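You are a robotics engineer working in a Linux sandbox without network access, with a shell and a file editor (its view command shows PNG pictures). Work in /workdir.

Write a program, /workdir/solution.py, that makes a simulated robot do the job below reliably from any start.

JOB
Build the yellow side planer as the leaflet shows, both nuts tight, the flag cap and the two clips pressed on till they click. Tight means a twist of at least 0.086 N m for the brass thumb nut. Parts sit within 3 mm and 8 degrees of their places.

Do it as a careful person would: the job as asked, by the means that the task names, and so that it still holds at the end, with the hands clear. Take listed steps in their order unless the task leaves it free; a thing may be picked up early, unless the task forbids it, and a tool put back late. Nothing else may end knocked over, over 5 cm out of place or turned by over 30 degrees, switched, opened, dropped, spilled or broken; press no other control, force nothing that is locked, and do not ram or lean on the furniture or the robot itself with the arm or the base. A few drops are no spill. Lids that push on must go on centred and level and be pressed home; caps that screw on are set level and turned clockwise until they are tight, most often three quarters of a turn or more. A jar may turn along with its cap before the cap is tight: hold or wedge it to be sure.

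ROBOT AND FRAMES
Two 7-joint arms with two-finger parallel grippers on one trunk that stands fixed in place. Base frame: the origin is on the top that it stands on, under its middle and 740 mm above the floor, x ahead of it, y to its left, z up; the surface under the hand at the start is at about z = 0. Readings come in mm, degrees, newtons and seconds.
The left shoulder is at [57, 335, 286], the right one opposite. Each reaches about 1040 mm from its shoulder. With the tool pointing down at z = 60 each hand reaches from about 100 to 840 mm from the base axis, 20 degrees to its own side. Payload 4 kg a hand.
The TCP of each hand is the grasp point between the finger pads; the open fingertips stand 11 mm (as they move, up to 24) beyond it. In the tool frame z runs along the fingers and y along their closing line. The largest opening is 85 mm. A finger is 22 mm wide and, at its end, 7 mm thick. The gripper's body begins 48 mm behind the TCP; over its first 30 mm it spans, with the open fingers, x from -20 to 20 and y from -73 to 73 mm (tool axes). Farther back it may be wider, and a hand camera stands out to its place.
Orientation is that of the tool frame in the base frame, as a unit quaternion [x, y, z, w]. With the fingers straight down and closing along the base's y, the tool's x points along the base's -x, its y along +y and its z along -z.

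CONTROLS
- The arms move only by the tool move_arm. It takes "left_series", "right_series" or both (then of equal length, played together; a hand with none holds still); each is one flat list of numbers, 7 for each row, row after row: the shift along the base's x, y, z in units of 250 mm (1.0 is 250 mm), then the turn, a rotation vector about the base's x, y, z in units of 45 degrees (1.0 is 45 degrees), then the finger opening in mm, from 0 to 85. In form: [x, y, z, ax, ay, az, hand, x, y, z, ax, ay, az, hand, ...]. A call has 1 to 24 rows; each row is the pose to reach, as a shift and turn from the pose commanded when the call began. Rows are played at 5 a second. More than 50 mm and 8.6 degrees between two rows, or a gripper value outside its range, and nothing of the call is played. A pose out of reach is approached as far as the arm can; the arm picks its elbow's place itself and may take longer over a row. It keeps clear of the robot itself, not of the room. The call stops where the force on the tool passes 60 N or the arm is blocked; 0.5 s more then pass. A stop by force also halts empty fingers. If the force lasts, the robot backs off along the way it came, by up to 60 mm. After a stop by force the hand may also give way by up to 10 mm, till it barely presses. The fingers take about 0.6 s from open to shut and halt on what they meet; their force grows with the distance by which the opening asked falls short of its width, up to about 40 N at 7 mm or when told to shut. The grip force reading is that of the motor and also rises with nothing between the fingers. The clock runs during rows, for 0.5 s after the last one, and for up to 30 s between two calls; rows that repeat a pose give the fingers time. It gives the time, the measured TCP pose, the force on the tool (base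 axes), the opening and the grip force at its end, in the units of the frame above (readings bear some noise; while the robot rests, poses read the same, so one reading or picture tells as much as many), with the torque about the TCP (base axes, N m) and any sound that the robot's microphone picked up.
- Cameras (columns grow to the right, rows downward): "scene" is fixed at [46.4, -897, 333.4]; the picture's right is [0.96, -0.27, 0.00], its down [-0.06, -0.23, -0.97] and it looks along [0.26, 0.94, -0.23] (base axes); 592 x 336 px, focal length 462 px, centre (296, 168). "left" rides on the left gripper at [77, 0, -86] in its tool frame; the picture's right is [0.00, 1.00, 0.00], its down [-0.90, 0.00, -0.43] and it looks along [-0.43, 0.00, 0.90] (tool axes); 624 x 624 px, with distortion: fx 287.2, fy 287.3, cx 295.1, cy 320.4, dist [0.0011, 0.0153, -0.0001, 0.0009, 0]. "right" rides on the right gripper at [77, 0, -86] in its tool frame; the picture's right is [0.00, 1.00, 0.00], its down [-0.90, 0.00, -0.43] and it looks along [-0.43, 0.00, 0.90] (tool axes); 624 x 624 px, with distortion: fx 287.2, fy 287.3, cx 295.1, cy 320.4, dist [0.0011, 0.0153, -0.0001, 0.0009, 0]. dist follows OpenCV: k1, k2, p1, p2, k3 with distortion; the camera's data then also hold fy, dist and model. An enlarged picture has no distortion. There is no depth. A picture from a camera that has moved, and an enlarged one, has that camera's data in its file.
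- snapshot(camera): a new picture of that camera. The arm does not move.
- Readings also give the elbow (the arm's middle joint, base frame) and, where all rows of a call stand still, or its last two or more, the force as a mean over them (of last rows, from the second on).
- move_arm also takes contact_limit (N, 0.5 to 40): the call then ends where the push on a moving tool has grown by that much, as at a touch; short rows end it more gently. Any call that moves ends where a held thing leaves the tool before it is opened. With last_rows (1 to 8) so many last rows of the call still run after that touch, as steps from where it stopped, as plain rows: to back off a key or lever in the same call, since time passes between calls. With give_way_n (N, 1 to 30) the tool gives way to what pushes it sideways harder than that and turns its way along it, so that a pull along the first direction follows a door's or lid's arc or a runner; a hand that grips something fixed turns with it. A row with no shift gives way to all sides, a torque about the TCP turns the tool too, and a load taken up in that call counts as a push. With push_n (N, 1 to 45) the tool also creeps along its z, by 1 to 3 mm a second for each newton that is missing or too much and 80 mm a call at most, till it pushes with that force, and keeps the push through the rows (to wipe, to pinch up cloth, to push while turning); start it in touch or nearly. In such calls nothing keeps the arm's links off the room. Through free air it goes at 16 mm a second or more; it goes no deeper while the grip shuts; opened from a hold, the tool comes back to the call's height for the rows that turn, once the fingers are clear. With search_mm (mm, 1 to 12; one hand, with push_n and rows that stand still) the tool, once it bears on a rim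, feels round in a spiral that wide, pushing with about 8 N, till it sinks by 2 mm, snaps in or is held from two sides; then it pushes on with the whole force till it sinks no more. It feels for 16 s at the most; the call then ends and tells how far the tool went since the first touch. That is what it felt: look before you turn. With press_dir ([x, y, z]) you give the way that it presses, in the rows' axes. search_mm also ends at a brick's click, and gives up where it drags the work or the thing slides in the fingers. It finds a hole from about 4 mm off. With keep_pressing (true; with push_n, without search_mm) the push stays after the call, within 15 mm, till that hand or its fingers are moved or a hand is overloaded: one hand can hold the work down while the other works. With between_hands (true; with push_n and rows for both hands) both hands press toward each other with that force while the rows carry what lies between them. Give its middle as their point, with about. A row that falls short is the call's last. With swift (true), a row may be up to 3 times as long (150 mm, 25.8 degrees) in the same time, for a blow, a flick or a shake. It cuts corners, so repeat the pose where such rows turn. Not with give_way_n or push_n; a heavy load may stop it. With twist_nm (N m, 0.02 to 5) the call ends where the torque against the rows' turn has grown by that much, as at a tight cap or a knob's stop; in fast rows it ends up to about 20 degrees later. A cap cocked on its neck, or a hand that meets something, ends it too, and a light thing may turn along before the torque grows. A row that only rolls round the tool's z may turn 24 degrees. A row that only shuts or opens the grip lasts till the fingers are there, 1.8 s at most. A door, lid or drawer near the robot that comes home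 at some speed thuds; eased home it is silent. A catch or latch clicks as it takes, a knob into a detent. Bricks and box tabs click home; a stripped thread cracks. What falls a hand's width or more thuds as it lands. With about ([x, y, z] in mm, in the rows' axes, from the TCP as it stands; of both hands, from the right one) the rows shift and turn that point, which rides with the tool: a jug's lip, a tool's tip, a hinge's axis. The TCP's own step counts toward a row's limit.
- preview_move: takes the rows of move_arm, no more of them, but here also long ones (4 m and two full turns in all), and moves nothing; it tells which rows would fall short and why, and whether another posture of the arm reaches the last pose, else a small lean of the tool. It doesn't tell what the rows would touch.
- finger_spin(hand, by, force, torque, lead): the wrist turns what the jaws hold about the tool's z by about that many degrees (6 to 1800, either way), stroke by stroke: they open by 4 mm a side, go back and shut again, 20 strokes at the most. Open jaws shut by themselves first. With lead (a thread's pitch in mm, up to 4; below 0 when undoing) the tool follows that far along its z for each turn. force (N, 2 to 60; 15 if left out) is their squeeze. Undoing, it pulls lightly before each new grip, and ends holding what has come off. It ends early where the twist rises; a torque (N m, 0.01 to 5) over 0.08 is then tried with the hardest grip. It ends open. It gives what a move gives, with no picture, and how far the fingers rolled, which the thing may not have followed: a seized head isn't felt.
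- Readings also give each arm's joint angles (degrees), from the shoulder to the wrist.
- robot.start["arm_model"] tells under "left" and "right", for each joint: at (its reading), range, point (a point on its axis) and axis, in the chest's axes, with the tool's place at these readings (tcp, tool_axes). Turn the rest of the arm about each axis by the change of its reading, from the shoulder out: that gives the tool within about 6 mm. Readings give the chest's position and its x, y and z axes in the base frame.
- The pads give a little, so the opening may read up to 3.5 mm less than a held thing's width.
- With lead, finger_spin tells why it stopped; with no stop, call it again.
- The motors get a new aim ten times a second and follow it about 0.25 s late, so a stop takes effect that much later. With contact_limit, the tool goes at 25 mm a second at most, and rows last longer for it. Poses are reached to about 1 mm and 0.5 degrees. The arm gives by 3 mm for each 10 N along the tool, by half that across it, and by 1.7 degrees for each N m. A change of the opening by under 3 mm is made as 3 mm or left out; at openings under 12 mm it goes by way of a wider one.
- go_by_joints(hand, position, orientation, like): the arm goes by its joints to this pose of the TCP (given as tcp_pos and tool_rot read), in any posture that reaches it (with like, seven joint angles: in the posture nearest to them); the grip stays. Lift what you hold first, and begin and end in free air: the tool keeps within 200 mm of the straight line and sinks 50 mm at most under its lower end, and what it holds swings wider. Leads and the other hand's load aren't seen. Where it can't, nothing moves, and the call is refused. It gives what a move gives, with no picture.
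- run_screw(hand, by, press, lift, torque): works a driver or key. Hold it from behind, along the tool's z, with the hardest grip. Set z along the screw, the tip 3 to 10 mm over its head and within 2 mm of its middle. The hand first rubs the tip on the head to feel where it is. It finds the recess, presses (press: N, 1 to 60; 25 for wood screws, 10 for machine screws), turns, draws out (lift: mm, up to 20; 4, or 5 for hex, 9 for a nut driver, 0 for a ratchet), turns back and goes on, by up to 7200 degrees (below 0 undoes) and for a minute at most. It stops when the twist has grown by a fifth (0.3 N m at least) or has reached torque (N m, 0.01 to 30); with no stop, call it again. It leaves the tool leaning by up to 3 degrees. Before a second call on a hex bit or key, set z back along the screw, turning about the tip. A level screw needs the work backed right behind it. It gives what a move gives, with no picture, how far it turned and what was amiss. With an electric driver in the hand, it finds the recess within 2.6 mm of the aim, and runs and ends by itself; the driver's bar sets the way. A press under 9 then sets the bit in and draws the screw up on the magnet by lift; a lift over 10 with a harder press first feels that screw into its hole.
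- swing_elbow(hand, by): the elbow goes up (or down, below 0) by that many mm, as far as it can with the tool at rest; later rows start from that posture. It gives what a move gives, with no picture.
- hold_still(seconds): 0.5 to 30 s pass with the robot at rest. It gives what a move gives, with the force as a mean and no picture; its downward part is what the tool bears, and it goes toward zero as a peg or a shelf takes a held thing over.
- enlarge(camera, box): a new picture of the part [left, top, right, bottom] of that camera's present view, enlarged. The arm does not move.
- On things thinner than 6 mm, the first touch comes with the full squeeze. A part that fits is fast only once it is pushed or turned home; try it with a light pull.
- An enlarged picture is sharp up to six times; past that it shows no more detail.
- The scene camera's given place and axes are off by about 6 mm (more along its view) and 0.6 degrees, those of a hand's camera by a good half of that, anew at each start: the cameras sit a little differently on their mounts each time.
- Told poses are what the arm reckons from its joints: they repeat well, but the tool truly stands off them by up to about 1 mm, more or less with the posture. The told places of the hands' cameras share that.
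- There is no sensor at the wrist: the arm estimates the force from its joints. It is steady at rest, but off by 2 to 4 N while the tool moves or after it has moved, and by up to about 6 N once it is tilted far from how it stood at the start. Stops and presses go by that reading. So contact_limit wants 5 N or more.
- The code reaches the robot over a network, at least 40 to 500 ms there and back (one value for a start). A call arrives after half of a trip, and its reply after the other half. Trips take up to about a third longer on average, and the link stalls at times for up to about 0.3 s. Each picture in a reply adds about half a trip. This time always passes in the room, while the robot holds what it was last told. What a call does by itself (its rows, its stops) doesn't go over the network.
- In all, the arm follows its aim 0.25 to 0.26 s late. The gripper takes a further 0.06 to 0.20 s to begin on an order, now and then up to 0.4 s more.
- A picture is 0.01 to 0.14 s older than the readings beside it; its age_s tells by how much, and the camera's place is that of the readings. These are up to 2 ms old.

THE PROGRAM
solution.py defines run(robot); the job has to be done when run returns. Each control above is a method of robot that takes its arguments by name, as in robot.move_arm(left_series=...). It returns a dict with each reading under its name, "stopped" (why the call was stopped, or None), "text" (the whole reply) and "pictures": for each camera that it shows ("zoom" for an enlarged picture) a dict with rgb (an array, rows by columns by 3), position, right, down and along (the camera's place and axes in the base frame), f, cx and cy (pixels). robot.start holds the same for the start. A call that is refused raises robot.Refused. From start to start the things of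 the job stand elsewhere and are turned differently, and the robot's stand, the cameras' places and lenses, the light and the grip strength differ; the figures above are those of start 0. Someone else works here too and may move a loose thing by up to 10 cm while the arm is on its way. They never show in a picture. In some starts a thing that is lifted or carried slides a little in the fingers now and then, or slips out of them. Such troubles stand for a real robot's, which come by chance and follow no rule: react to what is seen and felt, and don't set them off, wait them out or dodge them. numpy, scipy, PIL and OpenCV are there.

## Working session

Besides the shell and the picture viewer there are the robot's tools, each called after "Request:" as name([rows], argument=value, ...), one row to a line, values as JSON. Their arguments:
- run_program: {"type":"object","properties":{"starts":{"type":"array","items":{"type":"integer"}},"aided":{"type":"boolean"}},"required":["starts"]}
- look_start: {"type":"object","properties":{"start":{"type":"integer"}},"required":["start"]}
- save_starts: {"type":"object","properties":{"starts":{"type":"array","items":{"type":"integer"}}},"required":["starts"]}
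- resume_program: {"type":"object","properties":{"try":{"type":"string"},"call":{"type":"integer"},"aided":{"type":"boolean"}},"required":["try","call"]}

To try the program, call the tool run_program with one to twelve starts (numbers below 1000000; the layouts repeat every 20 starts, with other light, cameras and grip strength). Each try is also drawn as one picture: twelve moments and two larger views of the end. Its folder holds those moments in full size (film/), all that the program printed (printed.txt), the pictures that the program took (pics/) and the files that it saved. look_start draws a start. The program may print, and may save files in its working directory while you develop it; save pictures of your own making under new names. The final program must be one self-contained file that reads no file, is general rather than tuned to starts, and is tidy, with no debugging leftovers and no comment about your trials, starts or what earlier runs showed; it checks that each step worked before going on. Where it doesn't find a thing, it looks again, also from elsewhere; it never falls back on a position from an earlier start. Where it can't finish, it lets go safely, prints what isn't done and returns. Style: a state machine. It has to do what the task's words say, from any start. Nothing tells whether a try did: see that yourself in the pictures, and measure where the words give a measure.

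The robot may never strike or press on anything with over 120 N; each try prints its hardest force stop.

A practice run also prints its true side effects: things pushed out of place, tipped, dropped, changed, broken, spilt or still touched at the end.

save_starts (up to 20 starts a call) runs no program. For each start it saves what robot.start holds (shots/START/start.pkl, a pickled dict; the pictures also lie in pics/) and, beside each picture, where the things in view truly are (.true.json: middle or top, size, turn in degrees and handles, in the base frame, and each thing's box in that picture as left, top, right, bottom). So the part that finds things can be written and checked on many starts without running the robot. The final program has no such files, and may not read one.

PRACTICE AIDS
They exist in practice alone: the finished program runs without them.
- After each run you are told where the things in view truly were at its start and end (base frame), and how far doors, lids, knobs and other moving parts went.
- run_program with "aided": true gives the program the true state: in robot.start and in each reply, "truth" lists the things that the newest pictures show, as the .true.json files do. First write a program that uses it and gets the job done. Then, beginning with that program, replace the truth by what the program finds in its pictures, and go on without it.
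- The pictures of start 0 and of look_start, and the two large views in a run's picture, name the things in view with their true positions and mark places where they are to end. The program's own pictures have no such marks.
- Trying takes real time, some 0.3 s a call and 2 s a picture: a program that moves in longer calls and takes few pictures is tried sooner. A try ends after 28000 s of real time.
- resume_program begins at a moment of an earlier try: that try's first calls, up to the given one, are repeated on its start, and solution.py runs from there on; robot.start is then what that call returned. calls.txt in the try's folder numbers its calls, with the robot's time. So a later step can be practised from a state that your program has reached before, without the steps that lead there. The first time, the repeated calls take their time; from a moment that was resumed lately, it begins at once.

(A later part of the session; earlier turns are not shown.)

```bash
cd /workdir; wc src/*.py; ls dev runs | head -120
```

```text
   207    849   7043 src/a_geom.py
   133    976   6414 src/b_parts.py
   247   1473  12465 src/c_fit.py
   240   1308  11493 src/d_arm.py
   172   1206   9116 src/e_kinds.py
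   177   1009   8182 src/f_world.py
   354   2378  19140 src/g_plan.py
   190   1321  10529 src/h_see.py
   327   2099  18045 src/i_eyes.py
   407   1921  18282 src/j_job.py
  2454  14540 120709 total
dev:
base0.py
build.py
data.py
dbg2.py
debug.py
ed.py
exp1.py
exp10.py
exp11.py
exp12.py
exp13.py
exp14.py
exp2.py
exp3.py
exp4.py
exp5.py
exp6.py
exp7.py
exp8.py
exp9.py
explib.py
fromtruth.py
he.pk
hull.pk
lg.sh
lib.py
log.sh
ls.sh
m.py
m_fin.py
m_flag.py
m_foam.py
m_he.py
m_hole.py
m_hull.py
m_ik.py
m_parts.py
m_parts2.py
m_parts3.py
m_room.py
mk_tones.py
mont.py
rect.py
rp.py
sm.py
st.py
t_arm.py
t_base.py
t_bore.py
t_cal.py
t_carry.py
t_col.py
t_col2.py
t_conf.py
t_dark.py
t_foam.py
t_full.py
t_hand.py
t_hole.py
t_insp.py
t_kin.py
t_loc.py
t_near.py
t_np.py
t_np2.py
t_nut.py
t_pair.py
t_pair2.py
t_plan.py
t_play.py
t_rec.py
t_seat.py
t_tone.py
t_tones.py
t_why.py
tones.pk
truth.py

runs:
002_start0
003_start0
004_start0
005_start0
006_start0
007_start0
008_start0
009_start0
010_start0
011_start0
012_start21
012_start24
013_start23
013_start25
013_start30
013_start32
013_start35
013_start36
014_start0
014_start21
014_start24
015_start0
016_start0
017_start0
017_start21
017_start24
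018_start24
019_start0
019_start21
019_start24
019_start25
020_start25
021_start42
021_start43
021_start46
021_start47
021_start48
021_start49
021_start50
021_start51
```

```bash
cd /workdir; cat src/j_job.py
```

```text
# ---------------------------------------------------------------- the job, as a state machine

class State(enum.Enum):
    FIND_HULL = enum.auto()
    CALIBRATE = enum.auto()
    SURVEY = enum.auto()
    CHOOSE = enum.auto()
    APPROACH = enum.auto()
    GRASP = enum.auto()
    CARRY = enum.auto()
    SET_ASIDE = enum.auto()
    INSERT = enum.auto()
    SCREW = enum.auto()
    PRESS = enum.auto()
    PUSH = enum.auto()
    RELEASE = enum.auto()
    INSPECT = enum.auto()
    RECOVER = enum.auto()
    FINISH = enum.auto()
    END = enum.auto()


MISREADINGS = ValueError, cv2.error, QhullError        # what a picture that shows nothing usable can lead to
PATIENCE = 15               # setbacks that one step may have
INSPECTIONS = 3             # at most, before the cover and at the end
TOUCH, PULL, FIRM, HARDEST_PRESS = 8.0, 12.0, 18.0, 52.0        # N
TIGHT = 0.18                # N m
THREAD_PITCH = 0.8
NUT_GRIP = 16.0, 24.0       # the openings with which a nut is held and let go
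LOOK_FROM = 55.0            # how far above a grip the hand stops for a close look
NEXT = {"set": State.RELEASE, "screw": State.SCREW, "press": State.PRESS}
RETRIES = [(0, 0), (0, 0), (1.2, 0), (-1.2, 0), (0, 1.2), (0, -1.2), (2.4, 0), (-2.4, 0)]


class Job:
    """Each state is the method of its name, and returns the next state."""

    def __init__(self, robot):
        self.link = Link(robot)
        self.arms = [Arm(self.link, name) for name in ("left", "right")]
        self.world = World()
        self.planner = Planner(self.world, self.arms)
        self.router = Planner(self.world, self.arms, slack=1)
        self.crew = Crew(self.planner)
        self.eyes = Eyes(self.crew)
        self.calibrated = False
        self.plan = None
        self.held = None            # the held part's pose in the tool's frame
        self.seat = None            # where it is going, as the working arm tells it
        self.barred = []
        self.inspections = collections.Counter()
        self.setbacks = collections.Counter()

    def run(self, state=State.FIND_HULL):
        while state is not State.END:
            try:
                state = getattr(self, state.name.lower())()
            except (Setback, *MISREADINGS) as setback:
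                print(f"{state.name}: {setback}")
                state = State.RECOVER if self.patient() else State.FINISH

    def patient(self):
        """Counts a setback against the present step, and tells whether to go on with it."""
        step = next(iter(self.world.todo), None)
        self.setbacks[step] += 1
        return self.setbacks[step] <= PATIENCE

    def find_hull(self):
        self.world.set_board(levelled(self.eyes.find_hull()))
        return State.CALIBRATE

    def calibrate(self):
        hulls = [self.eyes.calibrate(arm) for arm in self.arms]
        self.world.set_board(on_board(hulls[1]))
        for arm, hull in zip(self.arms, hulls):
            arm.offset = self.world.board[:3, 3] - hull[:3, 3]
            arm.aim = shift(*arm.offset) @ arm.aim
        self.calibrated = True
        return State.SURVEY

    def survey(self):
        self.eyes.survey()
        return State.CHOOSE

    def choose(self):
        world = self.world
        for step, thing in itertools.product(world.todo, list(world.loose)):
            if step.kind is world.todo[0].kind and step.way == "set" and thing in world.loose and world.is_on(step, thing):
                world.loose.remove(thing)
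                world.build_in(step, world.seat(step, thing.pose))
        step = next(iter(world.todo), None)
        if (step is None or step.kind is COVER) and self.inspections[step] < INSPECTIONS:
            return State.INSPECT
        if step is None:
            return State.FINISH
        things = [thing for thing in world.loose if thing.kind is step.kind]
        if not things:
            world.loose = []
            raise Setback(f"no {step.kind.name} is to be seen")
        self.plan = self.planner.choose(things, step, self.barred)
        if self.plan is None:
            self.barred = []
            self.eyes.doubts += things
            raise Setback(f"the {step.kind.name} lies where no hand can take it")
        return State.APPROACH

    def approach(self):
        plan, world = self.plan, self.world
        arm, thing = plan.arm, plan.thing
        pick = thing.pose @ plan.grip.taking
        self.barred.append((arm, pick))
        if np.linalg.norm(step_between(arm.aim, raised(pick, LOOK_FROM))) > 25:
            self.crew.travel(arm, pick, plan.joints)
        arm.opening = plan.opening
        arm.move(raised(pick, LOOK_FROM), raised(pick, LOOK_FROM))
        seen = self.eyes.confirm(arm, thing)
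        if seen is None:
            self.eyes.doubts.append(thing)
            raise Setback(f"the {thing.kind.name} is not where it was seen")
        self.barred.pop()
        plan.thing = world.loose[world.loose.index(thing)] = seen
        change = np.linalg.norm(step_between(pick, plan.thing.pose @ plan.grip.taking))
        if change < 9 and self.planner.pick_cost(plan.thing, plan.grip)[0] < np.inf:
            return State.GRASP
        return State.CHOOSE if self.patient() else State.FINISH

    def grasp(self):
        plan, world = self.plan, self.world
        arm, thing, grip = plan.arm, plan.thing, plan.grip
        pick = thing.pose @ grip.taking
        self.barred.append((arm, pick))
        arm.opening = opening = self.planner.pick_cost(thing, grip)[1]
        arm.move(raised(pick, LOOK_FROM - 10))
        if arm.feel(pick, TOUCH + 2, step=5) and arm.tool[2, 3] > pick[2, 3] + 2:
            raise Setback(f"the fingers met something on their way down to the {thing.kind.name}")
        miss = (inv(arm.tool) @ pick)[:3, 3] * (1, 0, 1)
        arm.set_opening(grip.width - thing.kind.squeeze)
        if not self.holding():
            arm.set_opening(opening)
            self.eyes.doubts.append(thing)
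            raise Setback(f"the fingers did not shut on the {thing.kind.name}")
        world.loose.remove(thing)
        self.link.snapped = False
        self.held = shift(*miss) @ inv(grip.tool)
        if plan.goal.step and world.is_on(plan.goal.step, thing):
            self.seat = shift(*thing.pose[:2, 3] - plan.goal.pose[:2, 3]) @ plan.goal.pose
            return NEXT[plan.goal.step.way]
        arm.move(raised(arm.aim, LIFT), step=8)
        return State.CARRY

    def holding(self):
        arm, width = self.plan.arm, self.plan.grip.width
        return 0.72 * width < arm.width < width + 4 and arm.reading("finger_force") > 0.9

    def look_in_hand(self):
        """Measures the held part's pose; returns the grip as it really is."""
        plan = self.plan
        if not self.holding():
            raise Setback(f"the {plan.thing.kind.name} has slipped out of the fingers")
        fit = self.eyes.in_hand(plan.arm, plan.thing.kind, self.held)
        if fit.support > 0.5:
            self.held = fit.pose
        return Grip(inv(self.held), inv(self.held), plan.grip.width)

    def carry(self):
        plan = self.plan
        arm, grip = plan.arm, self.look_in_hand()
        for goal in self.router.goals_for(plan, grip):
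            way = self.router.carriage(arm, arm.joints, arm.aim, plan.thing, grip, goal)
            if way:
                plan.goal = goal
                arm.follow(way)
                return State.INSERT if goal.step else State.SET_ASIDE
        self.put_down()
        raise Setback(f"the {plan.thing.kind.name} can be set nowhere as it is held")

    def put_down(self):
        """Lowers what is held onto whatever is under it, and lets go."""
        arm = self.plan.arm
        lowest = self.plan.thing.kind.shape.lowest(arm.tool @ self.held)
        arm.feel(raised(arm.aim, -max(1.0, lowest)), TOUCH - 2, step=5)
        self.let_go()

    def let_go(self):
        arm = self.plan.arm
        arm.set_opening(self.plan.grip.width + 8)
        self.held = None
        arm.move(raised(arm.aim, LOOK_FROM - 10), step=15)

    def set_aside(self):
        plan = self.plan
        grip = self.look_in_hand()
        place, early = plan.goal.pose @ grip.tool, self.router.place_cost(plan.thing, grip, plan.goal)[1]
        plan.arm.move(raised(place, early + 6), step=8)
        plan.arm.feel(raised(place, early or -plan.thing.kind.overshoot), TOUCH - 2)
        self.let_go()
        self.world.loose.append(Thing(plan.thing.kind, plan.goal.pose))
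        return State.CHOOSE if self.patient() else State.FINISH

    def insert(self):
        plan, world = self.plan, self.world
        arm, kind, step = plan.arm, plan.thing.kind, plan.goal.step
        for offset in RETRIES:
            self.link.snapped = False
            hull = self.look_at_base()
            grip = self.look_in_hand()
            plan.goal.pose = world.seat(step, plan.goal.pose)
            self.seat = hull @ inv(world.hull.pose) @ plan.goal.pose
            cost, early = self.router.place_cost(plan.thing, grip, plan.goal)
            if cost == np.inf:
                break
            place = self.seat @ grip.tool
            across = place[:3, 1] * (1, 1, 0)
            place = shift(*offset[0] * np.cross(across, EZ) + offset[1] * across) @ place
            arm.move(raised(place, kind.engages + HOVER), raised(place, kind.engages + 4), step=8)
            if self.lower(raised(place, early or -kind.overshoot), early):
                return NEXT[step.way]
            arm.move(raised(arm.aim, place[2, 3] - arm.aim[2, 3] + kind.engages + HOVER), step=8)
        print(f"INSERT: the {kind.name} did not go on; it is taken anew")
        plan.goal = Goal(plan.thing.pose)
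        return State.CARRY if self.patient() else State.FINISH

    def lower(self, goal, early):
        """Lowers the held part gently, then firmly, then feeling round. Tells whether it has found its seat."""
        arm, kind, step = self.plan.arm, self.plan.thing.kind, self.plan.goal.step
        centred = np.hypot(*apply(inv(self.held), (0, 0, fingertip(arm.width) - 5))[:2]) < 12
        enough = max(step.leeway, kind.drops + 1.2)
        arm.feel(goal, TOUCH)
        height = self.height()
        for _ in range(3):
            if not centred and step.leeway + early < height < kind.engages - 4:
                arm.stir(FIRM)
                arm.feel(goal, 0.6 * FIRM)
                height = self.height()
        if height > step.leeway + early and centred and not kind.gentle:
            arm.feel(goal, FIRM)
            height = self.height()
        if height > enough and centred and not kind.gentle:
            arm.search()
            height = self.height()
        return height <= enough

    def height(self):
        """How far above its seat the held part is seen; infinite if it is askew."""
        self.look_in_hand()
        T = self.plan.arm.tool @ self.held
        return self.plan.thing.kind.height(T, self.seat) if np.linalg.norm(step_between(self.seat, T)[3:]) < 6 else np.inf

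    def look_at_base(self):
        """The hull's pose as the working arm tells it. A held cover hides the hull, and is taken aside for that."""
        arm, kind = self.plan.arm, self.plan.thing.kind
        hover = arm.aim
        if kind is COVER:
            arm.move(raised(hover, 30), shift(90, 0, 30) @ hover)
        hull = self.eyes.base(arm, [(kind.shape, arm.tool @ self.held)])
        if kind is COVER:
            arm.move(raised(hover, 30), hover)
        return hull

    def screw(self):
        arm = self.plan.arm
        shut, wide = NUT_GRIP
        left = (arm.tool @ self.held)[2, 3] - self.seat[2, 3]
        lowest = pose(swing(arm.aim[:3, 2], -EZ) @ arm.aim[:3, :3], self.seat[:3, 3] + EZ * (1.8 + fingertip(shut)))

        def at(roll, strokes):
            return raised(lowest, max(0.0, left - THREAD_PITCH * strokes / 5)) @ turn(EZ, roll)

        axis = shift(*(arm.tool @ self.held)[:3, 3])
        arm.play([axis @ turn(-EZ, roll) @ inv(axis) @ arm.aim for roll in np.linspace(0, STROKE, 5)[1:]], [shut] * 4)
        arm.set_opening(wide)
        self.held = None
        arm.move(at(STROKE, 0))
        rolls = np.array([1, -1, -3, -3, -1, 1, 3, 3]) * STROKE / 3
        count = int(np.clip(left / THREAD_PITCH * 180 / STROKE - 8, 0, 30))
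        if count and arm.play([at(roll, k) for k in range(count) for roll in rolls], ([wide] * 3 + [shut] * 4 + [wide]) * count)["stopped"]:
            raise Setback("the hand met something as it turned the nut")
        tight = 0
        for k in range(count, count + 30):
            arm.opening = wide
            arm.move(at(-STROKE, k))
            reply = self.link.call("finger_spin", hand=arm.name, by=2 * STROKE, force=15, torque=TIGHT, lead=THREAD_PITCH)
            arm.aim, arm.opening = arm.tool, arm.width
            if "nothing" in str(reply["stopped"]):
                break
            if "twist" in str(reply["stopped"]):
                tight += 2
            else:       # a second stroke means that the twist rose, and that the hardest grip slid on the nut
                tight = tight + 1 if float(reply.get("strokes", 1)) > 1 else 0
            if tight >= 4:
                return State.RELEASE
        raise Setback("the nut did not get tight")

    def press(self):
        """Presses the held part home. Where it slides in the fingers before it clicks, it is left on its peg."""
        arm = self.plan.arm
        left = (arm.tool @ self.held)[2, 3] - self.seat[2, 3]
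        if self.bear_down(max(left, 1.2) + 1.5):
            return State.RELEASE
        on_peg = arm.aim
        if arm.feel(raised(on_peg, 7.5), PULL):        # it is fast, though nothing was heard
            return State.RELEASE
        arm.feel(on_peg, TOUCH)
        return State.PUSH

    def push(self):
        """Presses the part home from above, with the shut fingers."""
        arm, step = self.plan.arm, self.plan.goal.step
        self.let_go()
        tool, joints = self.planner.pushing(arm, step.kind, self.seat)
        self.crew.travel(arm, tool, joints)
        arm.opening = 0.0
        arm.move(raised(tool, LOOK_FROM), raised(tool, LOOK_FROM))
        self.find_seat()
        tool = shift(*self.seat[:2, 3] - tool[:2, 3]) @ tool
        arm.move(raised(tool, 12), step=15)
        if not arm.feel(raised(tool, -6), TOUCH) or not self.bear_down(step.leeway):
            arm.move(raised(arm.aim, LOOK_FROM), step=15)
            raise Setback(f"the {step.kind.name} did not click")
        arm.move(raised(arm.aim, 4))
        return State.RELEASE

    def bear_down(self, depth):
        """Presses ever harder, till the part clicks or the hand has sunk by the depth, and eases off. Tells whether it clicked."""
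        arm = self.plan.arm
        start, resting = arm.aim, arm.reading("ft_force")[2]
        for by in np.arange(2.5, 36, 2.5):
            if self.link.snapped or start[2, 3] - arm.tool[2, 3] > depth or arm.reading("ft_force")[2] - resting > HARDEST_PRESS:
                break
            if arm.play([raised(start, 1.2 - by)] + [raised(start, -by)] * 2)["stopped"]:
                break
        arm.play(line(arm.aim, raised(start, arm.tool[2, 3] - start[2, 3] - 1), 5, 5))
        return self.link.snapped

    def find_seat(self):
        """Measures anew where the seat is, with the part on it."""
        step = self.plan.goal.step
        hull = self.eyes.base(self.plan.arm, [(step.kind.shape, self.seat)])
        self.seat = hull @ inv(self.world.hull.pose) @ self.world.seat(step, self.seat)

    def release(self):
        plan, world = self.plan, self.world
        arm, step = plan.arm, plan.goal.step
        self.let_go()
        if step.way != "set":
            self.find_seat()
        seen = self.eyes.near_seat(arm, step.kind, self.seat)
        if seen is None:
            raise Setback(f"the {step.kind.name} is not on its seat")
        if not is_home(seen, self.seat):
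            print(f"RELEASE: the {step.kind.name} is caught above its seat; it is taken anew")
            world.loose.append(seen)
            return State.CHOOSE if self.patient() else State.FINISH
        world.build_in(step, world.seat(step, self.seat))
        self.barred = []
        return State.CHOOSE

    def inspect(self):
        """Looks over what the cover is about to hide or, at the end, over the parts on top."""
        world, arm = self.world, self.plan.arm
        stage = next(iter(world.todo), None)
        self.inspections[stage] += 1
        if not self.crew.hover(arm, looking_down(*world.hull.pose[:2, 3], 190)):
            raise Setback(f"the {arm.name} arm does not reach over the hull")
        hull = self.eyes.base(arm)
        amiss = [step for step, seat in world.seats.items() if (stage or step.way == "press")
                 and not is_home(self.eyes.near_seat(arm, step.kind, hull @ seat, world.built[step]), hull @ seat)]
        for step in amiss:
            world.take_out(step)
        if amiss:
            raise Setback("no longer on its seat: " + ", ".join(step.kind.name for step in amiss))
        self.inspections[stage] = INSPECTIONS
        return State.CHOOSE

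    def recover(self):
        for arm in self.arms:
            arm.aim = arm.tool
        if self.held is not None and self.holding():
            self.plan.arm.move(raised(self.plan.arm.aim, LIFT), step=8)
            return State.CARRY
        self.unhand()
        return State.SURVEY if self.calibrated else State.FIND_HULL

    def unhand(self):
        """Opens fingers that are shut on nothing, or on something that they do not carry."""
        self.held = None
        if self.plan and self.plan.arm.opening < self.plan.grip.width:
            self.plan.arm.set_opening(max(self.plan.arm.width, self.plan.grip.width) + 8)

    def finish(self):
        with contextlib.suppress(Setback):
            if self.held is not None and self.holding():
                self.put_down()
        with contextlib.suppress(Setback):
            self.unhand()
        for arm in self.arms:
            with contextlib.suppress(Setback):
                self.crew.park(arm)
        todo = [step.kind.name for step in self.world.todo]
        print("Not done: " + ", ".join(todo) if todo else "The planer is built.")
        return State.END


def run(robot):
    Job(robot).run()
```

```bash
cd /workdir; cat src/i_eyes.py src/h_see.py
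```

```text
# ---------------------------------------------------------------- getting about, and looking for things

class Crew:
    """Moves empty hands about: one arm works while the other stays out of its way."""

    def __init__(self, planner):
        self.planner = planner

    def rise(self, arm):
        top = self.planner.above(arm, arm.joints, arm.aim)[0]
        if top is not arm.aim:
            with contextlib.suppress(Shortfall):
                arm.move(top, step=40)

    def park(self, arm):
        joints = parked(arm)
        if np.abs(arm.joints - joints).max() > 10:
            self.rise(arm)
            arm.go_by_joints(arm.chain.forward(joints)[0], joints)

    def travel(self, arm, tool, joints):
        """Takes the hand, by way of a point high above it, to a pose with those joints."""
        for other in self.planner.arms:
            if other is not arm:
                self.park(other)
        top, joints = self.planner.above(arm, joints, tool)
        self.rise(arm)
        if not self.planner.passable(arm, arm.joints, joints):
            self.park(arm)
        arm.go_by_joints(top, joints)

    def hover(self, arm, tool):
        """Takes the open hand to a pose in free air. Tells whether the arm reaches it."""
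        joints = next(self.planner.postures(arm, tool, self.planner.world.pillars()), None)
        if joints is not None:
            self.travel(arm, tool, joints)
            if np.linalg.norm(step_between(arm.aim, tool)) > 1 or arm.opening < 85:
                arm.opening = 85.0
                arm.move(tool, tool)
        return joints is not None


LOOKOUTS = [(0, looking_down(285, 150, 394)), (1, looking_down(285, -280, 394)),
            (0, looking_down(400, 330, 394)), (1, looking_down(400, -450, 394)),
            (0, looking_down(370, 0, 250)), (1, looking_down(370, -150, 250)),
            (0, looking_down(330, 60, 350, -90)), (1, looking_down(330, -190, 350, 90)),
            (0, looking_down(330, 330, 300, 90)), (1, looking_down(330, -420, 300, -90))]
WORK_AREA = Shape([box((30, 680), (-650, 540), (0, 1))])
PART_HEIGHT = 22.0
JIG_PLAY = [(0, 0, 0), (2.5, 0, 0), (-2.5, 0, 0), (0, 3, 0), (0, -3, 0), (0, 0, 1.5), (0, 0, -1.5), (0, 6, 0), (0, -6, 0)]


def blobs(view, likeness, least, most):
    """The outlines, at a part's usual height, of the patches with an area (square mm) in that range; the largest first."""
    found = []
    for contour in cv2.findContours(np.uint8(likeness > 0.5), cv2.RETR_EXTERNAL, cv2.CHAIN_APPROX_NONE)[0]:
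        outline = view.at_height(contour[:, 0], PART_HEIGHT)
        area = (cv2.contourArea(contour) + len(contour) / 2) * view.pixel_size(outline.mean(axis=0)) ** 2
        if least < area < most:
            found.append((area, outline))
    return [outline for _, outline in sorted(found, key=lambda blob: -blob[0])]


def is_central(view, point):
    return abs(view.project(point)[0][0] - view.centre[0]) < 0.7 * view.f


def shows(view, free, thing):
    """Whether a wide view shows the thing's hue all over its place."""
    mask = view.mask(thing.kind.painted, thing.pose)
    return is_central(view, thing.middle) and mask.any() and free[mask].all() and view.likeness(thing.kind.colour)[mask].mean() > 0.6


class Eyes:
    """Finds the hull and the parts with the hands' cameras, and keeps the world up to date."""

    def __init__(self, crew):
        self.crew = crew
        self.arms, self.world = crew.planner.arms, crew.planner.world
        self.doubts = []            # things that a close look did not bear out
        self.worths = {}            # of the sightings by which things are known
        trunk = [(arm.chain.shoulder[:2], 54, 330) for arm in self.arms] + [((0, 0), 85, 200)]
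        self.trunk = Shape([lathe([(radius, 0), (radius, top)], *at, 12) for at, radius, top in trunk])

    def look(self, arm, points=None, border=6.0, without=None):
        view = arm.look(points, border)
        view.screens += self.world.screens(without)
        return view

    def lookouts(self):
        """Takes the arms in turn to the lookouts; yields the arm that stands at one."""
        for side, tool in LOOKOUTS:
            if self.crew.hover(self.arms[side], tool):
                yield self.arms[side]

    def identify(self, arm, outline, kinds, relief, guesses=()):
        """The best sighting for a blob, from an enlarged picture of it."""
        near = (outline.min(axis=0) + outline.max(axis=0)) / 2
        reach = np.linalg.norm(outline - near, axis=1).max() / 2 + 6
        size = max(kind.shape.size for kind in kinds)
        view = self.look(arm, outline, 12 + max(0.0, size - 2 * reach) * (0.6 if kinds[0] is not FLAG else 1.1))
        guesses = [guess for guess in guesses if guess.kind in kinds and np.linalg.norm(guess.middle - near) < size + 20]
        return Patch(view, kinds, near, reach).recognise(relief, guesses)

    def find_hull(self):
        for arm in self.lookouts():
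            view = arm.look()
            for outline in blobs(view, view.likeness(HULL.colour), 12000, 40000):
                sighting = self.identify(arm, outline, [HULL], Relief())
                if sighting.support > 0.7 and sighting.seen > 0.9:
                    return sighting.thing.pose
        raise Setback("the hull is not to be seen")

    def calibrate(self, arm):
        """Finds where the arm's camera sits, by its own fingers and the level hull. Returns the hull's pose as this arm tells it."""
        hull = self.world.hull.pose
        tool = looking_down(*hull[:2, 3], 150)
        if not self.crew.hover(arm, tool):
            raise Setback(f"the {arm.name} arm does not reach over the hull")
        hand = hand_shape(round(arm.width, 1))
        seen = arm.look(np.vstack([self.world.hull.skin] + [apply(tool, solid.corners) for solid in hand.solids[:2]]), 10)
        mount = arm.mount
        for reach in (6.0, 1.5, 1.0):
            fingers = fit_shape(hand, np.eye(4), [View(seen.picture, mount)], (8, 8, 8, 0.01, 0.01, 0.5), reach)
            mount = inv(fingers.pose) @ mount
            view = View(seen.picture, seen.tool @ mount, seen.screens)
            fit = fit_shape(HULL.shape, hull, [view], (8, 8, 8, 1, 1, 1), reach)
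            hull = fit.pose
            if reach > 1:
                mount = pose(seen.tool[:3, :3].T @ swing(hull[:3, 2], EZ) @ view.camera[:3, :3], mount[:3, 3])
        if min(fingers.support, fit.support) < 0.5:
            raise Setback(f"the {arm.name} camera shows its fingers or the hull too poorly")
        arm.mount = mount
        return levelled(hull)

    def survey(self):
        """Looks for all the parts that are still needed, from one lookout after another until none is missing.

        Faint sightings count only where no lookout gives a better one.
        """
        world = self.world
        remembered = [thing for thing in world.loose if not self.doubted(thing)]
        world.loose, faint = [], []
        for count, arm in enumerate(self.lookouts()):
            if not count:
                self.check_board(arm)
            view = arm.look()
            view.screens += [(self.trunk, np.eye(4)), (LEAFLET, world.board)]
            free = view.mask(WORK_AREA, np.eye(4)) & ~covered(view, view.screens, 6)
            if count < 2:
                arm.wood = view.wood = np.median(view.tones[free & view.mask(BOARD, world.board)], axis=0)
                self.find_clutter(view, keep=count > 0)
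                world.loose += [thing for thing in remembered if self.is_wanted(thing) and shows(view, free, thing)]
            for kinds in dict.fromkeys(tuple(look_alikes(kind)) for kind in PARTS):
                faint += self.sweep(arm, view, free, kinds, thorough=count >= 2)
            if count and not self.unfound():
                break
        for sighting in sorted(faint, key=lambda sighting: 0.4 * self.doubted(sighting.thing) - sighting.worth):
            if self.is_wanted(sighting.thing):
                world.loose.append(sighting.thing)

    def check_board(self, arm):
        with contextlib.suppress(Setback):
            hull = on_board(self.locate(arm))
            if not self.world.in_jig(hull):
                self.world.set_board(hull)

    def doubted(self, thing):
        return sum(other.kind is thing.kind and np.linalg.norm(other.middle - thing.middle) < 10 for other in self.doubts)

    def unfound(self):
        """How many parts of each kind are still needed and not known to lie anywhere."""
        world = self.world
        return collections.Counter(step.kind for step in world.todo) - collections.Counter(thing.kind for thing in world.loose)

    def has_room(self, thing):
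        """Whether the thing lies on the table, where no known one does."""
        overlaps = [(other.kind.shape.gap(apply(inv(other.pose), thing.skin)) < 1).mean() for other in self.world.loose]
        return max(overlaps, default=0) < 0.3 and WORK_AREA.gap(thing.middle[None] * (1, 1, 0))[0] < 1

    def is_wanted(self, thing):
        return thing.kind in self.unfound() and self.has_room(thing)

    def find_clutter(self, view, keep):
        """Takes what is large and teal for a heap of cloth."""
        teal = cv2.GaussianBlur(view.colours["teal"], (0, 0), 2) * ~covered(view, view.screens, 0)
        heaps = [view.at_height(view.project(outline)[0], 10) for outline in blobs(view, teal, 4000, 150000)]
        self.world.clutter = (self.world.clutter if keep else []) + [
            Pillar(np.vstack([heap[::8] + 25 * EZ, (heap[::8] + heap.mean(axis=0)) / 2 + 120 * EZ])) for heap in heaps]

    def sweep(self, arm, view, free, kinds, thorough):
        """Adds to the world what lies in the blobs of one hue that nothing known explains. Returns the faint sightings."""
        world, colour, faint, passed = self.world, kinds[0].colour, [], []
        sizes = [kind.painted.size for kind in kinds]
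        guesses = [Thing(step.kind, raised(world.seat(step), by)) for step in world.todo
                   if step.kind is world.todo[0].kind for by in (0, step.kind.engages / 2)]
        see_through = colour != "yellow" and (thorough or colour != "brass")        # shade on yellow looks like brass
        while len(passed) < 6 and any(kind in self.unfound() for kind in kinds):
            known = [(t.kind.shape, t.pose) for t in world.things() if not (see_through and t.kind.colour == "yellow")]
            likeness = view.likeness(colour) * (free & ~covered(view, known, 2.5))
            fresh = [outline for outline in blobs(view, likeness, 0.1 * min(sizes) ** 2, 2.5 * max(sizes) ** 2)
                     if (thorough or is_central(view, outline.mean(axis=0)))
                     and all(np.linalg.norm(outline.mean(axis=0) - point) > 6 for point in passed)]
            if not fresh:
                break
            sighting = self.identify(arm, fresh[0], kinds, Relief(world), guesses)
            if not self.adopt(sighting):
                passed.append(fresh[0].mean(axis=0))
                faint += [sighting] if sighting.sure else []
        return faint

    def adopt(self, sighting):
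        """Takes a firm sighting into the world, if need be in place of a much poorer one of its kind. Tells whether it did."""
        thing, loose = sighting.thing, self.world.loose
        if not sighting.firm or self.doubted(thing) or not self.has_room(thing):
            return False
        if thing.kind not in self.unfound():
            poorer = [other for other in loose if other.kind is thing.kind and self.worths.get(other, np.inf) < sighting.worth - 0.2]
            if not poorer:
                return False
            loose.remove(min(poorer, key=self.worths.get))
        loose.append(thing)
        self.worths[thing] = sighting.worth
        return True

    def confirm(self, arm, thing):
        """The loose thing as a close look shows it, or None. Where one view leaves doubt, a second one is taken."""
        def patch():
            return Patch(self.look(arm, thing.skin, 18, thing), [thing.kind], apply(thing.pose, thing.kind.painted.middle), reach=10)

        first, stand = patch(), arm.aim
        sighting = first.recognise(Relief(self.world, without=thing), [thing])
        doubt = sighting.support < 0.62 or thing.kind.askew(sighting.thing.pose) or self.doubted(thing)
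        if doubt and sighting.fill > 0.3 and self.step_aside(arm, thing):
            pair = Pair([first, patch()], sighting.thing)
            arm.move(stand)
            sighting = pair.recognise([thing.pose, sighting.thing.pose])
        return sighting.thing if sighting.likely else None

    def step_aside(self, arm, thing):
        """Shifts the hand to where it sees the thing from another side. Tells whether there was room for that."""
        def merit(tool):
            view = View(arm.lens, tool @ arm.mount, [(hand_shape(round(arm.width, 1)), tool)] + self.world.screens(thing))
            parallax = angle_between(view.eye - thing.middle, (arm.tool @ arm.mount)[:3, 3] - thing.middle)
            return view.sees(thing.skin).mean() * min(parallax, 22)

        pillars = self.world.pillars()
        for tool in sorted((shift(*offset) @ arm.aim for offset in ring(0, 0, 15, 65, 8)), key=merit, reverse=True)[:5]:
            poses = line(arm.aim, tool, 25, 5)
            clear = all(hand_room(pillars, raised(T, -10), arm.opening) > 3 for T in poses)
            if clear and self.crew.planner.glide(arm, arm.joints, poses, pillars) is not None:
                arm.follow(poses + [tool])
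                return True
        return False

    def in_hand(self, arm, kind, held):
        """The fit of a held part in the tool's frame. It may have slid down the pads, or swung between them."""
        shape = kind.shape.squashed(held[1, :3], arm.width) if kind.soft else kind.shape
        view = self.look(arm, apply(arm.tool @ held, shape.skin()), 9)
        hanging = view.tool @ pose(swing(EZ, view.tool[2, :3] * (-1, 0, -1)))
        view, start = view.within(hanging), inv(hanging) @ view.tool @ held
        fit = fit_shape(shape, start, [view], (0.6, 0.4, 0.6, 0.7, 1.5, 0.7), 1.5)
        if fit.support < 0.8 or np.linalg.norm(step_between(start, fit.pose) / (1, 1, 1, 3, 3, 3)) > 1.2:
            pinch, by = apply(view.tool, (0, 0, fingertip(arm.width) - 5)), min(12.0, 500 / shape.size)
            starts = [shift(*pinch + (0, 0, down)) @ turn(EY, by * k) @ shift(*-pinch) @ start
                      for down in (0, 5) for k in (0, -1, 1, -2, 2, -3, 3)]
            fits = [fit] + [fit_shape(shape, T, [view], (1.5, 0.5, 5, 1.5, 10, 1.5), 3.5) for T in starts]
            moved = [np.linalg.norm(apply(f.pose, shape.skin()) - apply(start, shape.skin()), axis=1).mean() for f in fits]
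            fit = fits[np.argmax([f.support - 0.025 * min(by, 4.0) for f, by in zip(fits, moved)])]
        return Fit(inv(view.tool) @ fit.pose, fit.support, fit.count)

    def base(self, arm, screens=()):
        """The hull's pose as this arm tells it from where it stands. The world follows it."""
        hull = self.locate(arm, screens)
        self.world.set_hull(on_board(hull))
        return hull

    def locate(self, arm, screens=()):
        """Measures the hull's pose, by the cover once that is on. Where it is not in its place, it is looked for around that."""
        world = self.world
        thing = next((thing for thing in world.built.values() if thing.kind is COVER), world.hull)

        def look(points):
            view = arm.look(points)
            view.screens += [(t.kind.shape, t.pose) for t in world.things(thing) if t is not world.hull] + list(screens)
            return view

        def fit_near(T):
            view, fits = look(apply(T, thing.kind.shape.skin())), []
            view.screens.append((BLOCKS, world.board if T is thing.pose else raised(T, BOARD_TOP - T[2, 3])))
            for x, y, yaw in JIG_PLAY:
                fits.append(fit_shape(IN_JIG[thing.kind], nudged(T, np.r_[x, y, 0, 0, 0, yaw]), [view], (2.5, 2.5, 1.5, 0.3, 0.3, 1), 2.5))
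                if fits[0].support > 0.93:
                    break
            return max(fits, key=lambda fit: fit.support + 0.02 * (fit is fits[0]))

        fit = fit_near(thing.pose)
        if fit.support < 0.78:
            patch = Patch(look(None), [thing.kind], thing.middle, reach=120)
            ways = [patch.align(thing.kind, thing.pose @ turn(EZ, yaw)) for yaw in range(-20, 21, 2)]
            guess = patch.judge(thing.kind, max(ways, key=lambda way: way[0])[1], 1.0).thing.pose
            fit = max(fit, fit_near(guess), key=lambda fit: fit.support)
        if fit.support < 0.6 or fit.count < 50:
            raise Setback("the hull is not seen where it was")
        return fit.pose @ inv(thing.pose) @ world.hull.pose

    def near_seat(self, arm, kind, seat, built=None):
        """The part as it is seen on its seat or, unless it was built in before, caught just above it; or None."""
        view = self.look(arm, apply(seat, kind.shape.skin()), 12, built)
        fit = fit_shape(kind.shape, seat, [view], (1.0, 1.0, 1.5, 2, 2, 2) if built else (0.7, 0.7, 3, 2, 2, 2), 2.5)
        if fit.support < 0.88 and kind.drops and not built:
            tilt, middle = min(25.0, 400 / kind.shape.size), shift(*apply(seat, kind.shape.middle))
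            starts = [nudged(middle, np.r_[EZ * kind.engages / 2, axis]) @ inv(middle) @ seat
                      for axis in [np.zeros(3), *ring(0, 0, 0, tilt, 6), *ring(0, 0, 0, 2 * tilt, 10)]]
            rival = max((fit_shape(kind.shape, T, [view], (3, 3, 2, tilt / 2, tilt / 2, 2), 3.0) for T in starts), key=lambda f: f.support)
            fit = rival if rival.support > fit.support + 0.03 else fit
        return Thing(kind, fit.pose) if fit.support > 0.65 else None


def is_home(thing, seat):
    """Whether a part that was seen near its seat is on it."""
    if thing is None:
        return False
    gap = step_between(seat, thing.pose)
    return max(*np.abs(gap[:3]), thing.kind.height(thing.pose, seat)) < 3.5 and np.linalg.norm(gap[3:]) < 9


# ---------------------------------------------------------------- recognising parts

def covered(view, screens, grown):
    image = np.zeros(view.size[::-1], bool)
    for shape, T in screens:
        image |= view.mask(shape, T, grown)
    return image


def blanks(view, colour):
    """The view's screens, less those on which a part of that colour would show as it lies on them."""
    grounds = [BOARD] if colour == HULL.colour else [BOARD, HULL.shape, COVER.shape]
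    return [(shape, T) for shape, T in view.screens if shape not in grounds]


def look_alikes(kind):
    return [other for other in PARTS if HUES[other.colour] == HUES[kind.colour]]


@dataclass(eq=False)
class Sighting:
    thing: Thing
    support: float      # by the edges
    fill: float         # the share of its silhouette that has its hue
    seen: float         # the share of its upper half that nothing hides
    worth: float        # against rivals for the same patch

    @property
    def likely(self):
        return self.support > 0.5 and self.seen > 0.4 and self.worth > 1.0

    @property
    def sure(self):
        return self.likely and self.fill > 0.3 and self.seen > 0.6 and self.worth > 1.25

    @property
    def firm(self):
        return self.sure and self.support > 0.6 and self.worth > 1.65


class Patch:
    """What a view shows in one hue, within reach (mm) of a point."""

    SPILL = 0.25        # what a silhouette loses for a pixel of another hue

    def __init__(self, view, kinds, near, reach):
        self.view, self.kinds, self.near, self.reach = view, kinds, near, reach
        self.size = max(kind.painted.size for kind in kinds)
        self.coarse = view.shrunk(view.pixel_size(near) / min(self.size / 45, min(k.painted.size for k in kinds) / 18))
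        self.gain = self.coarse.likeness(kinds[0].colour) - self.SPILL
        self.gain[covered(self.coarse, blanks(view, kinds[0].colour), 0.5)] = 0.0

    def laid(self, kind, T, level):
        """The pose with that turn in which the part lies on the level and shows at the patch's point."""
        T = raised(T, level - kind.shape.lowest(T))
        middle = apply(T, kind.painted.middle)
        return shift(*self.view.at_height(self.view.project(self.near)[0], middle[2]) - middle) @ T

    def align(self, kind, T):
        """How much of the hue the part's silhouette takes in at best, and its pose, shifted level to there."""
        view, middle = self.coarse, apply(T, kind.painted.middle)
        mask = view.mask(kind.painted, T).astype(np.uint8)
        left, top, width, height = cv2.boundingRect(mask)
        if not width:
            return -np.inf, T
        gains = cv2.matchTemplate(self.gain, np.float32(mask[top:top + height, left:left + width]), cv2.TM_CCORR)
        pixels = np.indices(gains.shape)[::-1].transpose(1, 2, 0) - (left, top) + view.project(middle)[0]
        gains[np.linalg.norm(pixels - view.project(self.near)[0], axis=2) * view.pixel_size(self.near) > self.reach] = -np.inf
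        best = np.unravel_index(gains.argmax(), gains.shape)
        return float(gains[best]), shift(*view.at_height(pixels[best], middle[2]) - middle) @ T

    def ways_to_lie(self, kind, rest, relief):
        """The few poses, with their gains, in which the part in that rest fits the patch best."""
        levels = relief.levels(self.near, self.reach + self.size / 2)
        step = min(15, 750 / kind.shape.size)
        yaws = np.arange(0, 360 / kind.symmetry if abs(rest[2, 2]) > 0.5 else 360, step)
        found = []
        for _, T in unlike([self.align(kind, self.laid(kind, turn(EZ, yaw) @ rest, levels[0])) for yaw in yaws]):
            for level in levels:
                way = self.align(kind, self.laid(kind, T, level))
                for by in np.array([1.0, 0.6, 0.3]) * step:
                    rested = relief.settle(kind, way[1], level)
                    way = max((self.align(kind, nudged(rested, np.r_[0, 0, 0, EZ * by * k])) for k in (0, -1, 1)), key=lambda way: way[0])
                found.append(way)
        return unlike(found)

    def judge(self, kind, T, scale, oddness=0.0):
        """The sighting of a part that is fitted to the view's edges from that pose."""
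        play = 1 + kind.shape.size / 25
        sigma = (2 * play, 2 * play) + ((1.5, 4, 4) if kind.askew(T) else (0.4, 0.5, 0.5)) + (8,)
        return self.rate(kind, fit_shape(kind.shape, T, [self.view], sigma, play, kind.plain), scale, oddness)

    def rate(self, kind, fit, scale, oddness):
        mask = self.coarse.mask(kind.painted, fit.pose) & (self.gain != 0)
        gain, area = self.gain[mask].sum(), max(1, mask.sum())
        shade = self.coarse.colours[kind.colour][mask].sum() / max(1.0, gain + self.SPILL * area)
        worth = fit.support + gain / scale + 0.4 * shade - oddness - 0.25 * self.wrong_end(kind, fit.pose)
        paint = apply(fit.pose, kind.painted.skin())
        seen = self.view.sees(paint[paint[:, 2] >= paint[:, 2].mean()]).mean()
        return Sighting(Thing(kind, kind.usual(fit.pose)), fit.support, gain / area + self.SPILL, seen, worth)

    def wrong_end(self, kind, T):
        """From 0 to 1: how clearly the picture shows a bore in the closed end, or none in the open one."""
        facing = unit(self.view.eye - T[:3, 3]) @ T[:3, 2]
        if not kind.bored or abs(facing) < 0.4:
            return 0.0
        rings = [apply(T, ring(0, 0, kind.shape.top if facing > 0 else 0, radius)) for radius in (1.2, 4.7)]
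        middle, around = sample(self.view.tones, self.view.project(rings)[0])[..., 0].mean(axis=1)
        dark = float(np.clip((around - middle - 0.25) / 0.35, 0, 1))
        return dark if facing > 0 else 1 - dark

    def scale(self, kind, T):
        """The gain of a silhouette that is full of the hue."""
        return (1 - self.SPILL) * max(1, self.coarse.mask(kind.painted, T).sum())

    def recognise(self, relief, guesses=()):
        """The best sighting of a part that lies on the relief, or hangs at the pose of one of the guesses."""
        ways = [(gain, kind, T, 0.03 * rank) for kind in self.kinds for rank, rest in enumerate(kind.rests)
                for gain, T in self.ways_to_lie(kind, rest, relief)]
        most, kind, T, _ = max(ways, key=lambda way: way[0])
        scale = self.scale(kind, T)
        sightings = [self.judge(guess.kind, guess.pose, scale, -0.06) for guess in guesses]
        for gain, kind, T, oddness in ways:
            if gain >= most - 0.3 * scale:
                sighting = self.judge(kind, T, scale, oddness)
                rested = Thing(kind, relief.settle(kind, sighting.thing.pose, kind.shape.lowest(sighting.thing.pose)))
                sighting.worth -= 0.015 * min(20.0, np.linalg.norm(rested.skin - sighting.thing.skin, axis=1).mean())
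                sightings.append(sighting)
        return max(sightings, key=lambda sighting: sighting.worth)


class Pair:
    """Patches of one part in views from two places. They tell its depth, so it is found however it leans."""

    def __init__(self, patches, thing):
        self.patches, self.kind, self.near = patches, thing.kind, apply(thing.pose, thing.kind.painted.middle)
        self.scales = [patch.scale(thing.kind, thing.pose) for patch in patches]

    def align(self, T):
        """The gain of the part in that turn, and its pose, shifted to where its best places in both views meet."""
        total, across, pulls = 0.0, np.zeros((3, 3)), np.zeros(3)
        for patch, scale in zip(self.patches, self.scales):
            gain, aligned = patch.align(self.kind, T)
            point = apply(aligned, self.kind.painted.middle)
            ray = unit(point - patch.view.eye)
            flat = np.eye(3) - 0.999 * np.outer(ray, ray)
            total, across, pulls = total + gain / scale, across + flat, pulls + flat @ point
        return total, shift(*np.linalg.solve(across, pulls) - apply(T, self.kind.painted.middle)) @ T

    def climb(self, T):
        """The pose, near that one, in which the part's silhouettes fit best."""
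        for by in np.array([12, 12, 6, 3]) * min(1.0, 70 / self.kind.shape.size):
            middle = shift(*apply(T, self.kind.painted.middle))
            tries = [nudged(middle, np.r_[0, 0, 0, axis]) @ inv(middle) @ T for axis in by * np.r_[np.zeros((1, 3)), np.eye(3), -np.eye(3)]]
            T = max(map(self.align, tries), key=lambda way: way[0])[1]
        return T

    def judge(self, T, sigma, oddness):
        kind = self.kind
        fit = fit_shape(kind.shape, T, [patch.view for patch in self.patches], sigma, 1 + kind.shape.size / 25, kind.plain)
        sightings = [patch.rate(kind, fit, scale, oddness) for patch, scale in zip(self.patches, self.scales)]
        best = max(sightings, key=lambda sighting: sighting.seen)
        best.worth = np.mean([sighting.worth for sighting in sightings])
        return best

    def recognise(self, guesses):
        """The best sighting, from the guessed poses or, of a small part, from any turn."""
        kind, free = self.kind, (3, 3, 4, 8, 8, 8)
        ups = [point for z in np.linspace(-1, 1, 9) for point in ring(0, 0, np.sin(z * np.pi / 2), np.cos(z * np.pi / 2), int(16.5 - 15 * z * z))]
        turns = [pose(swing(EZ, up)) @ turn(EZ, spin) for up in ups for spin in range(0, 360 // kind.symmetry, 30)]
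        ways = [self.align(shift(*self.near) @ T @ shift(*-kind.painted.middle)) for T in turns if kind.shape.size < 90]
        sightings = [self.judge(T, (2, 2, 0.4, 0.5, 0.5, 6), -0.08) for T in guesses if not kind.askew(T)]
        sightings += [self.judge(start, free, -0.04) for T in guesses for start in (T, self.climb(T))]
        sightings += [self.judge(self.climb(T), free, 0.0) for _, T in unlike([(gain, kind.usual(T)) for gain, T in ways], 6)]
        if kind.symmetry == ROUND:      # its silhouette tells little of how it is turned
            middle = shift(*max(sightings, key=lambda sighting: sighting.worth).thing.middle)
            sightings += [self.judge(middle @ T @ shift(*-kind.shape.middle), free, 0.0) for T in turns]
        return max(sightings, key=lambda sighting: sighting.worth)


def unlike(ways, count=4):
    """The best of some (gain, pose) pairs, leaving out those that are much like a better one."""
    kept = []
    for gain, T in sorted(ways, key=lambda way: -way[0]):
        steps = [step_between(T, other) for _, other in kept]
        if len(kept) < count and all(abs(step[2]) > 4 or np.linalg.norm(step[3:]) > 35 for step in steps):
            kept.append((gain, T))
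    return kept
```

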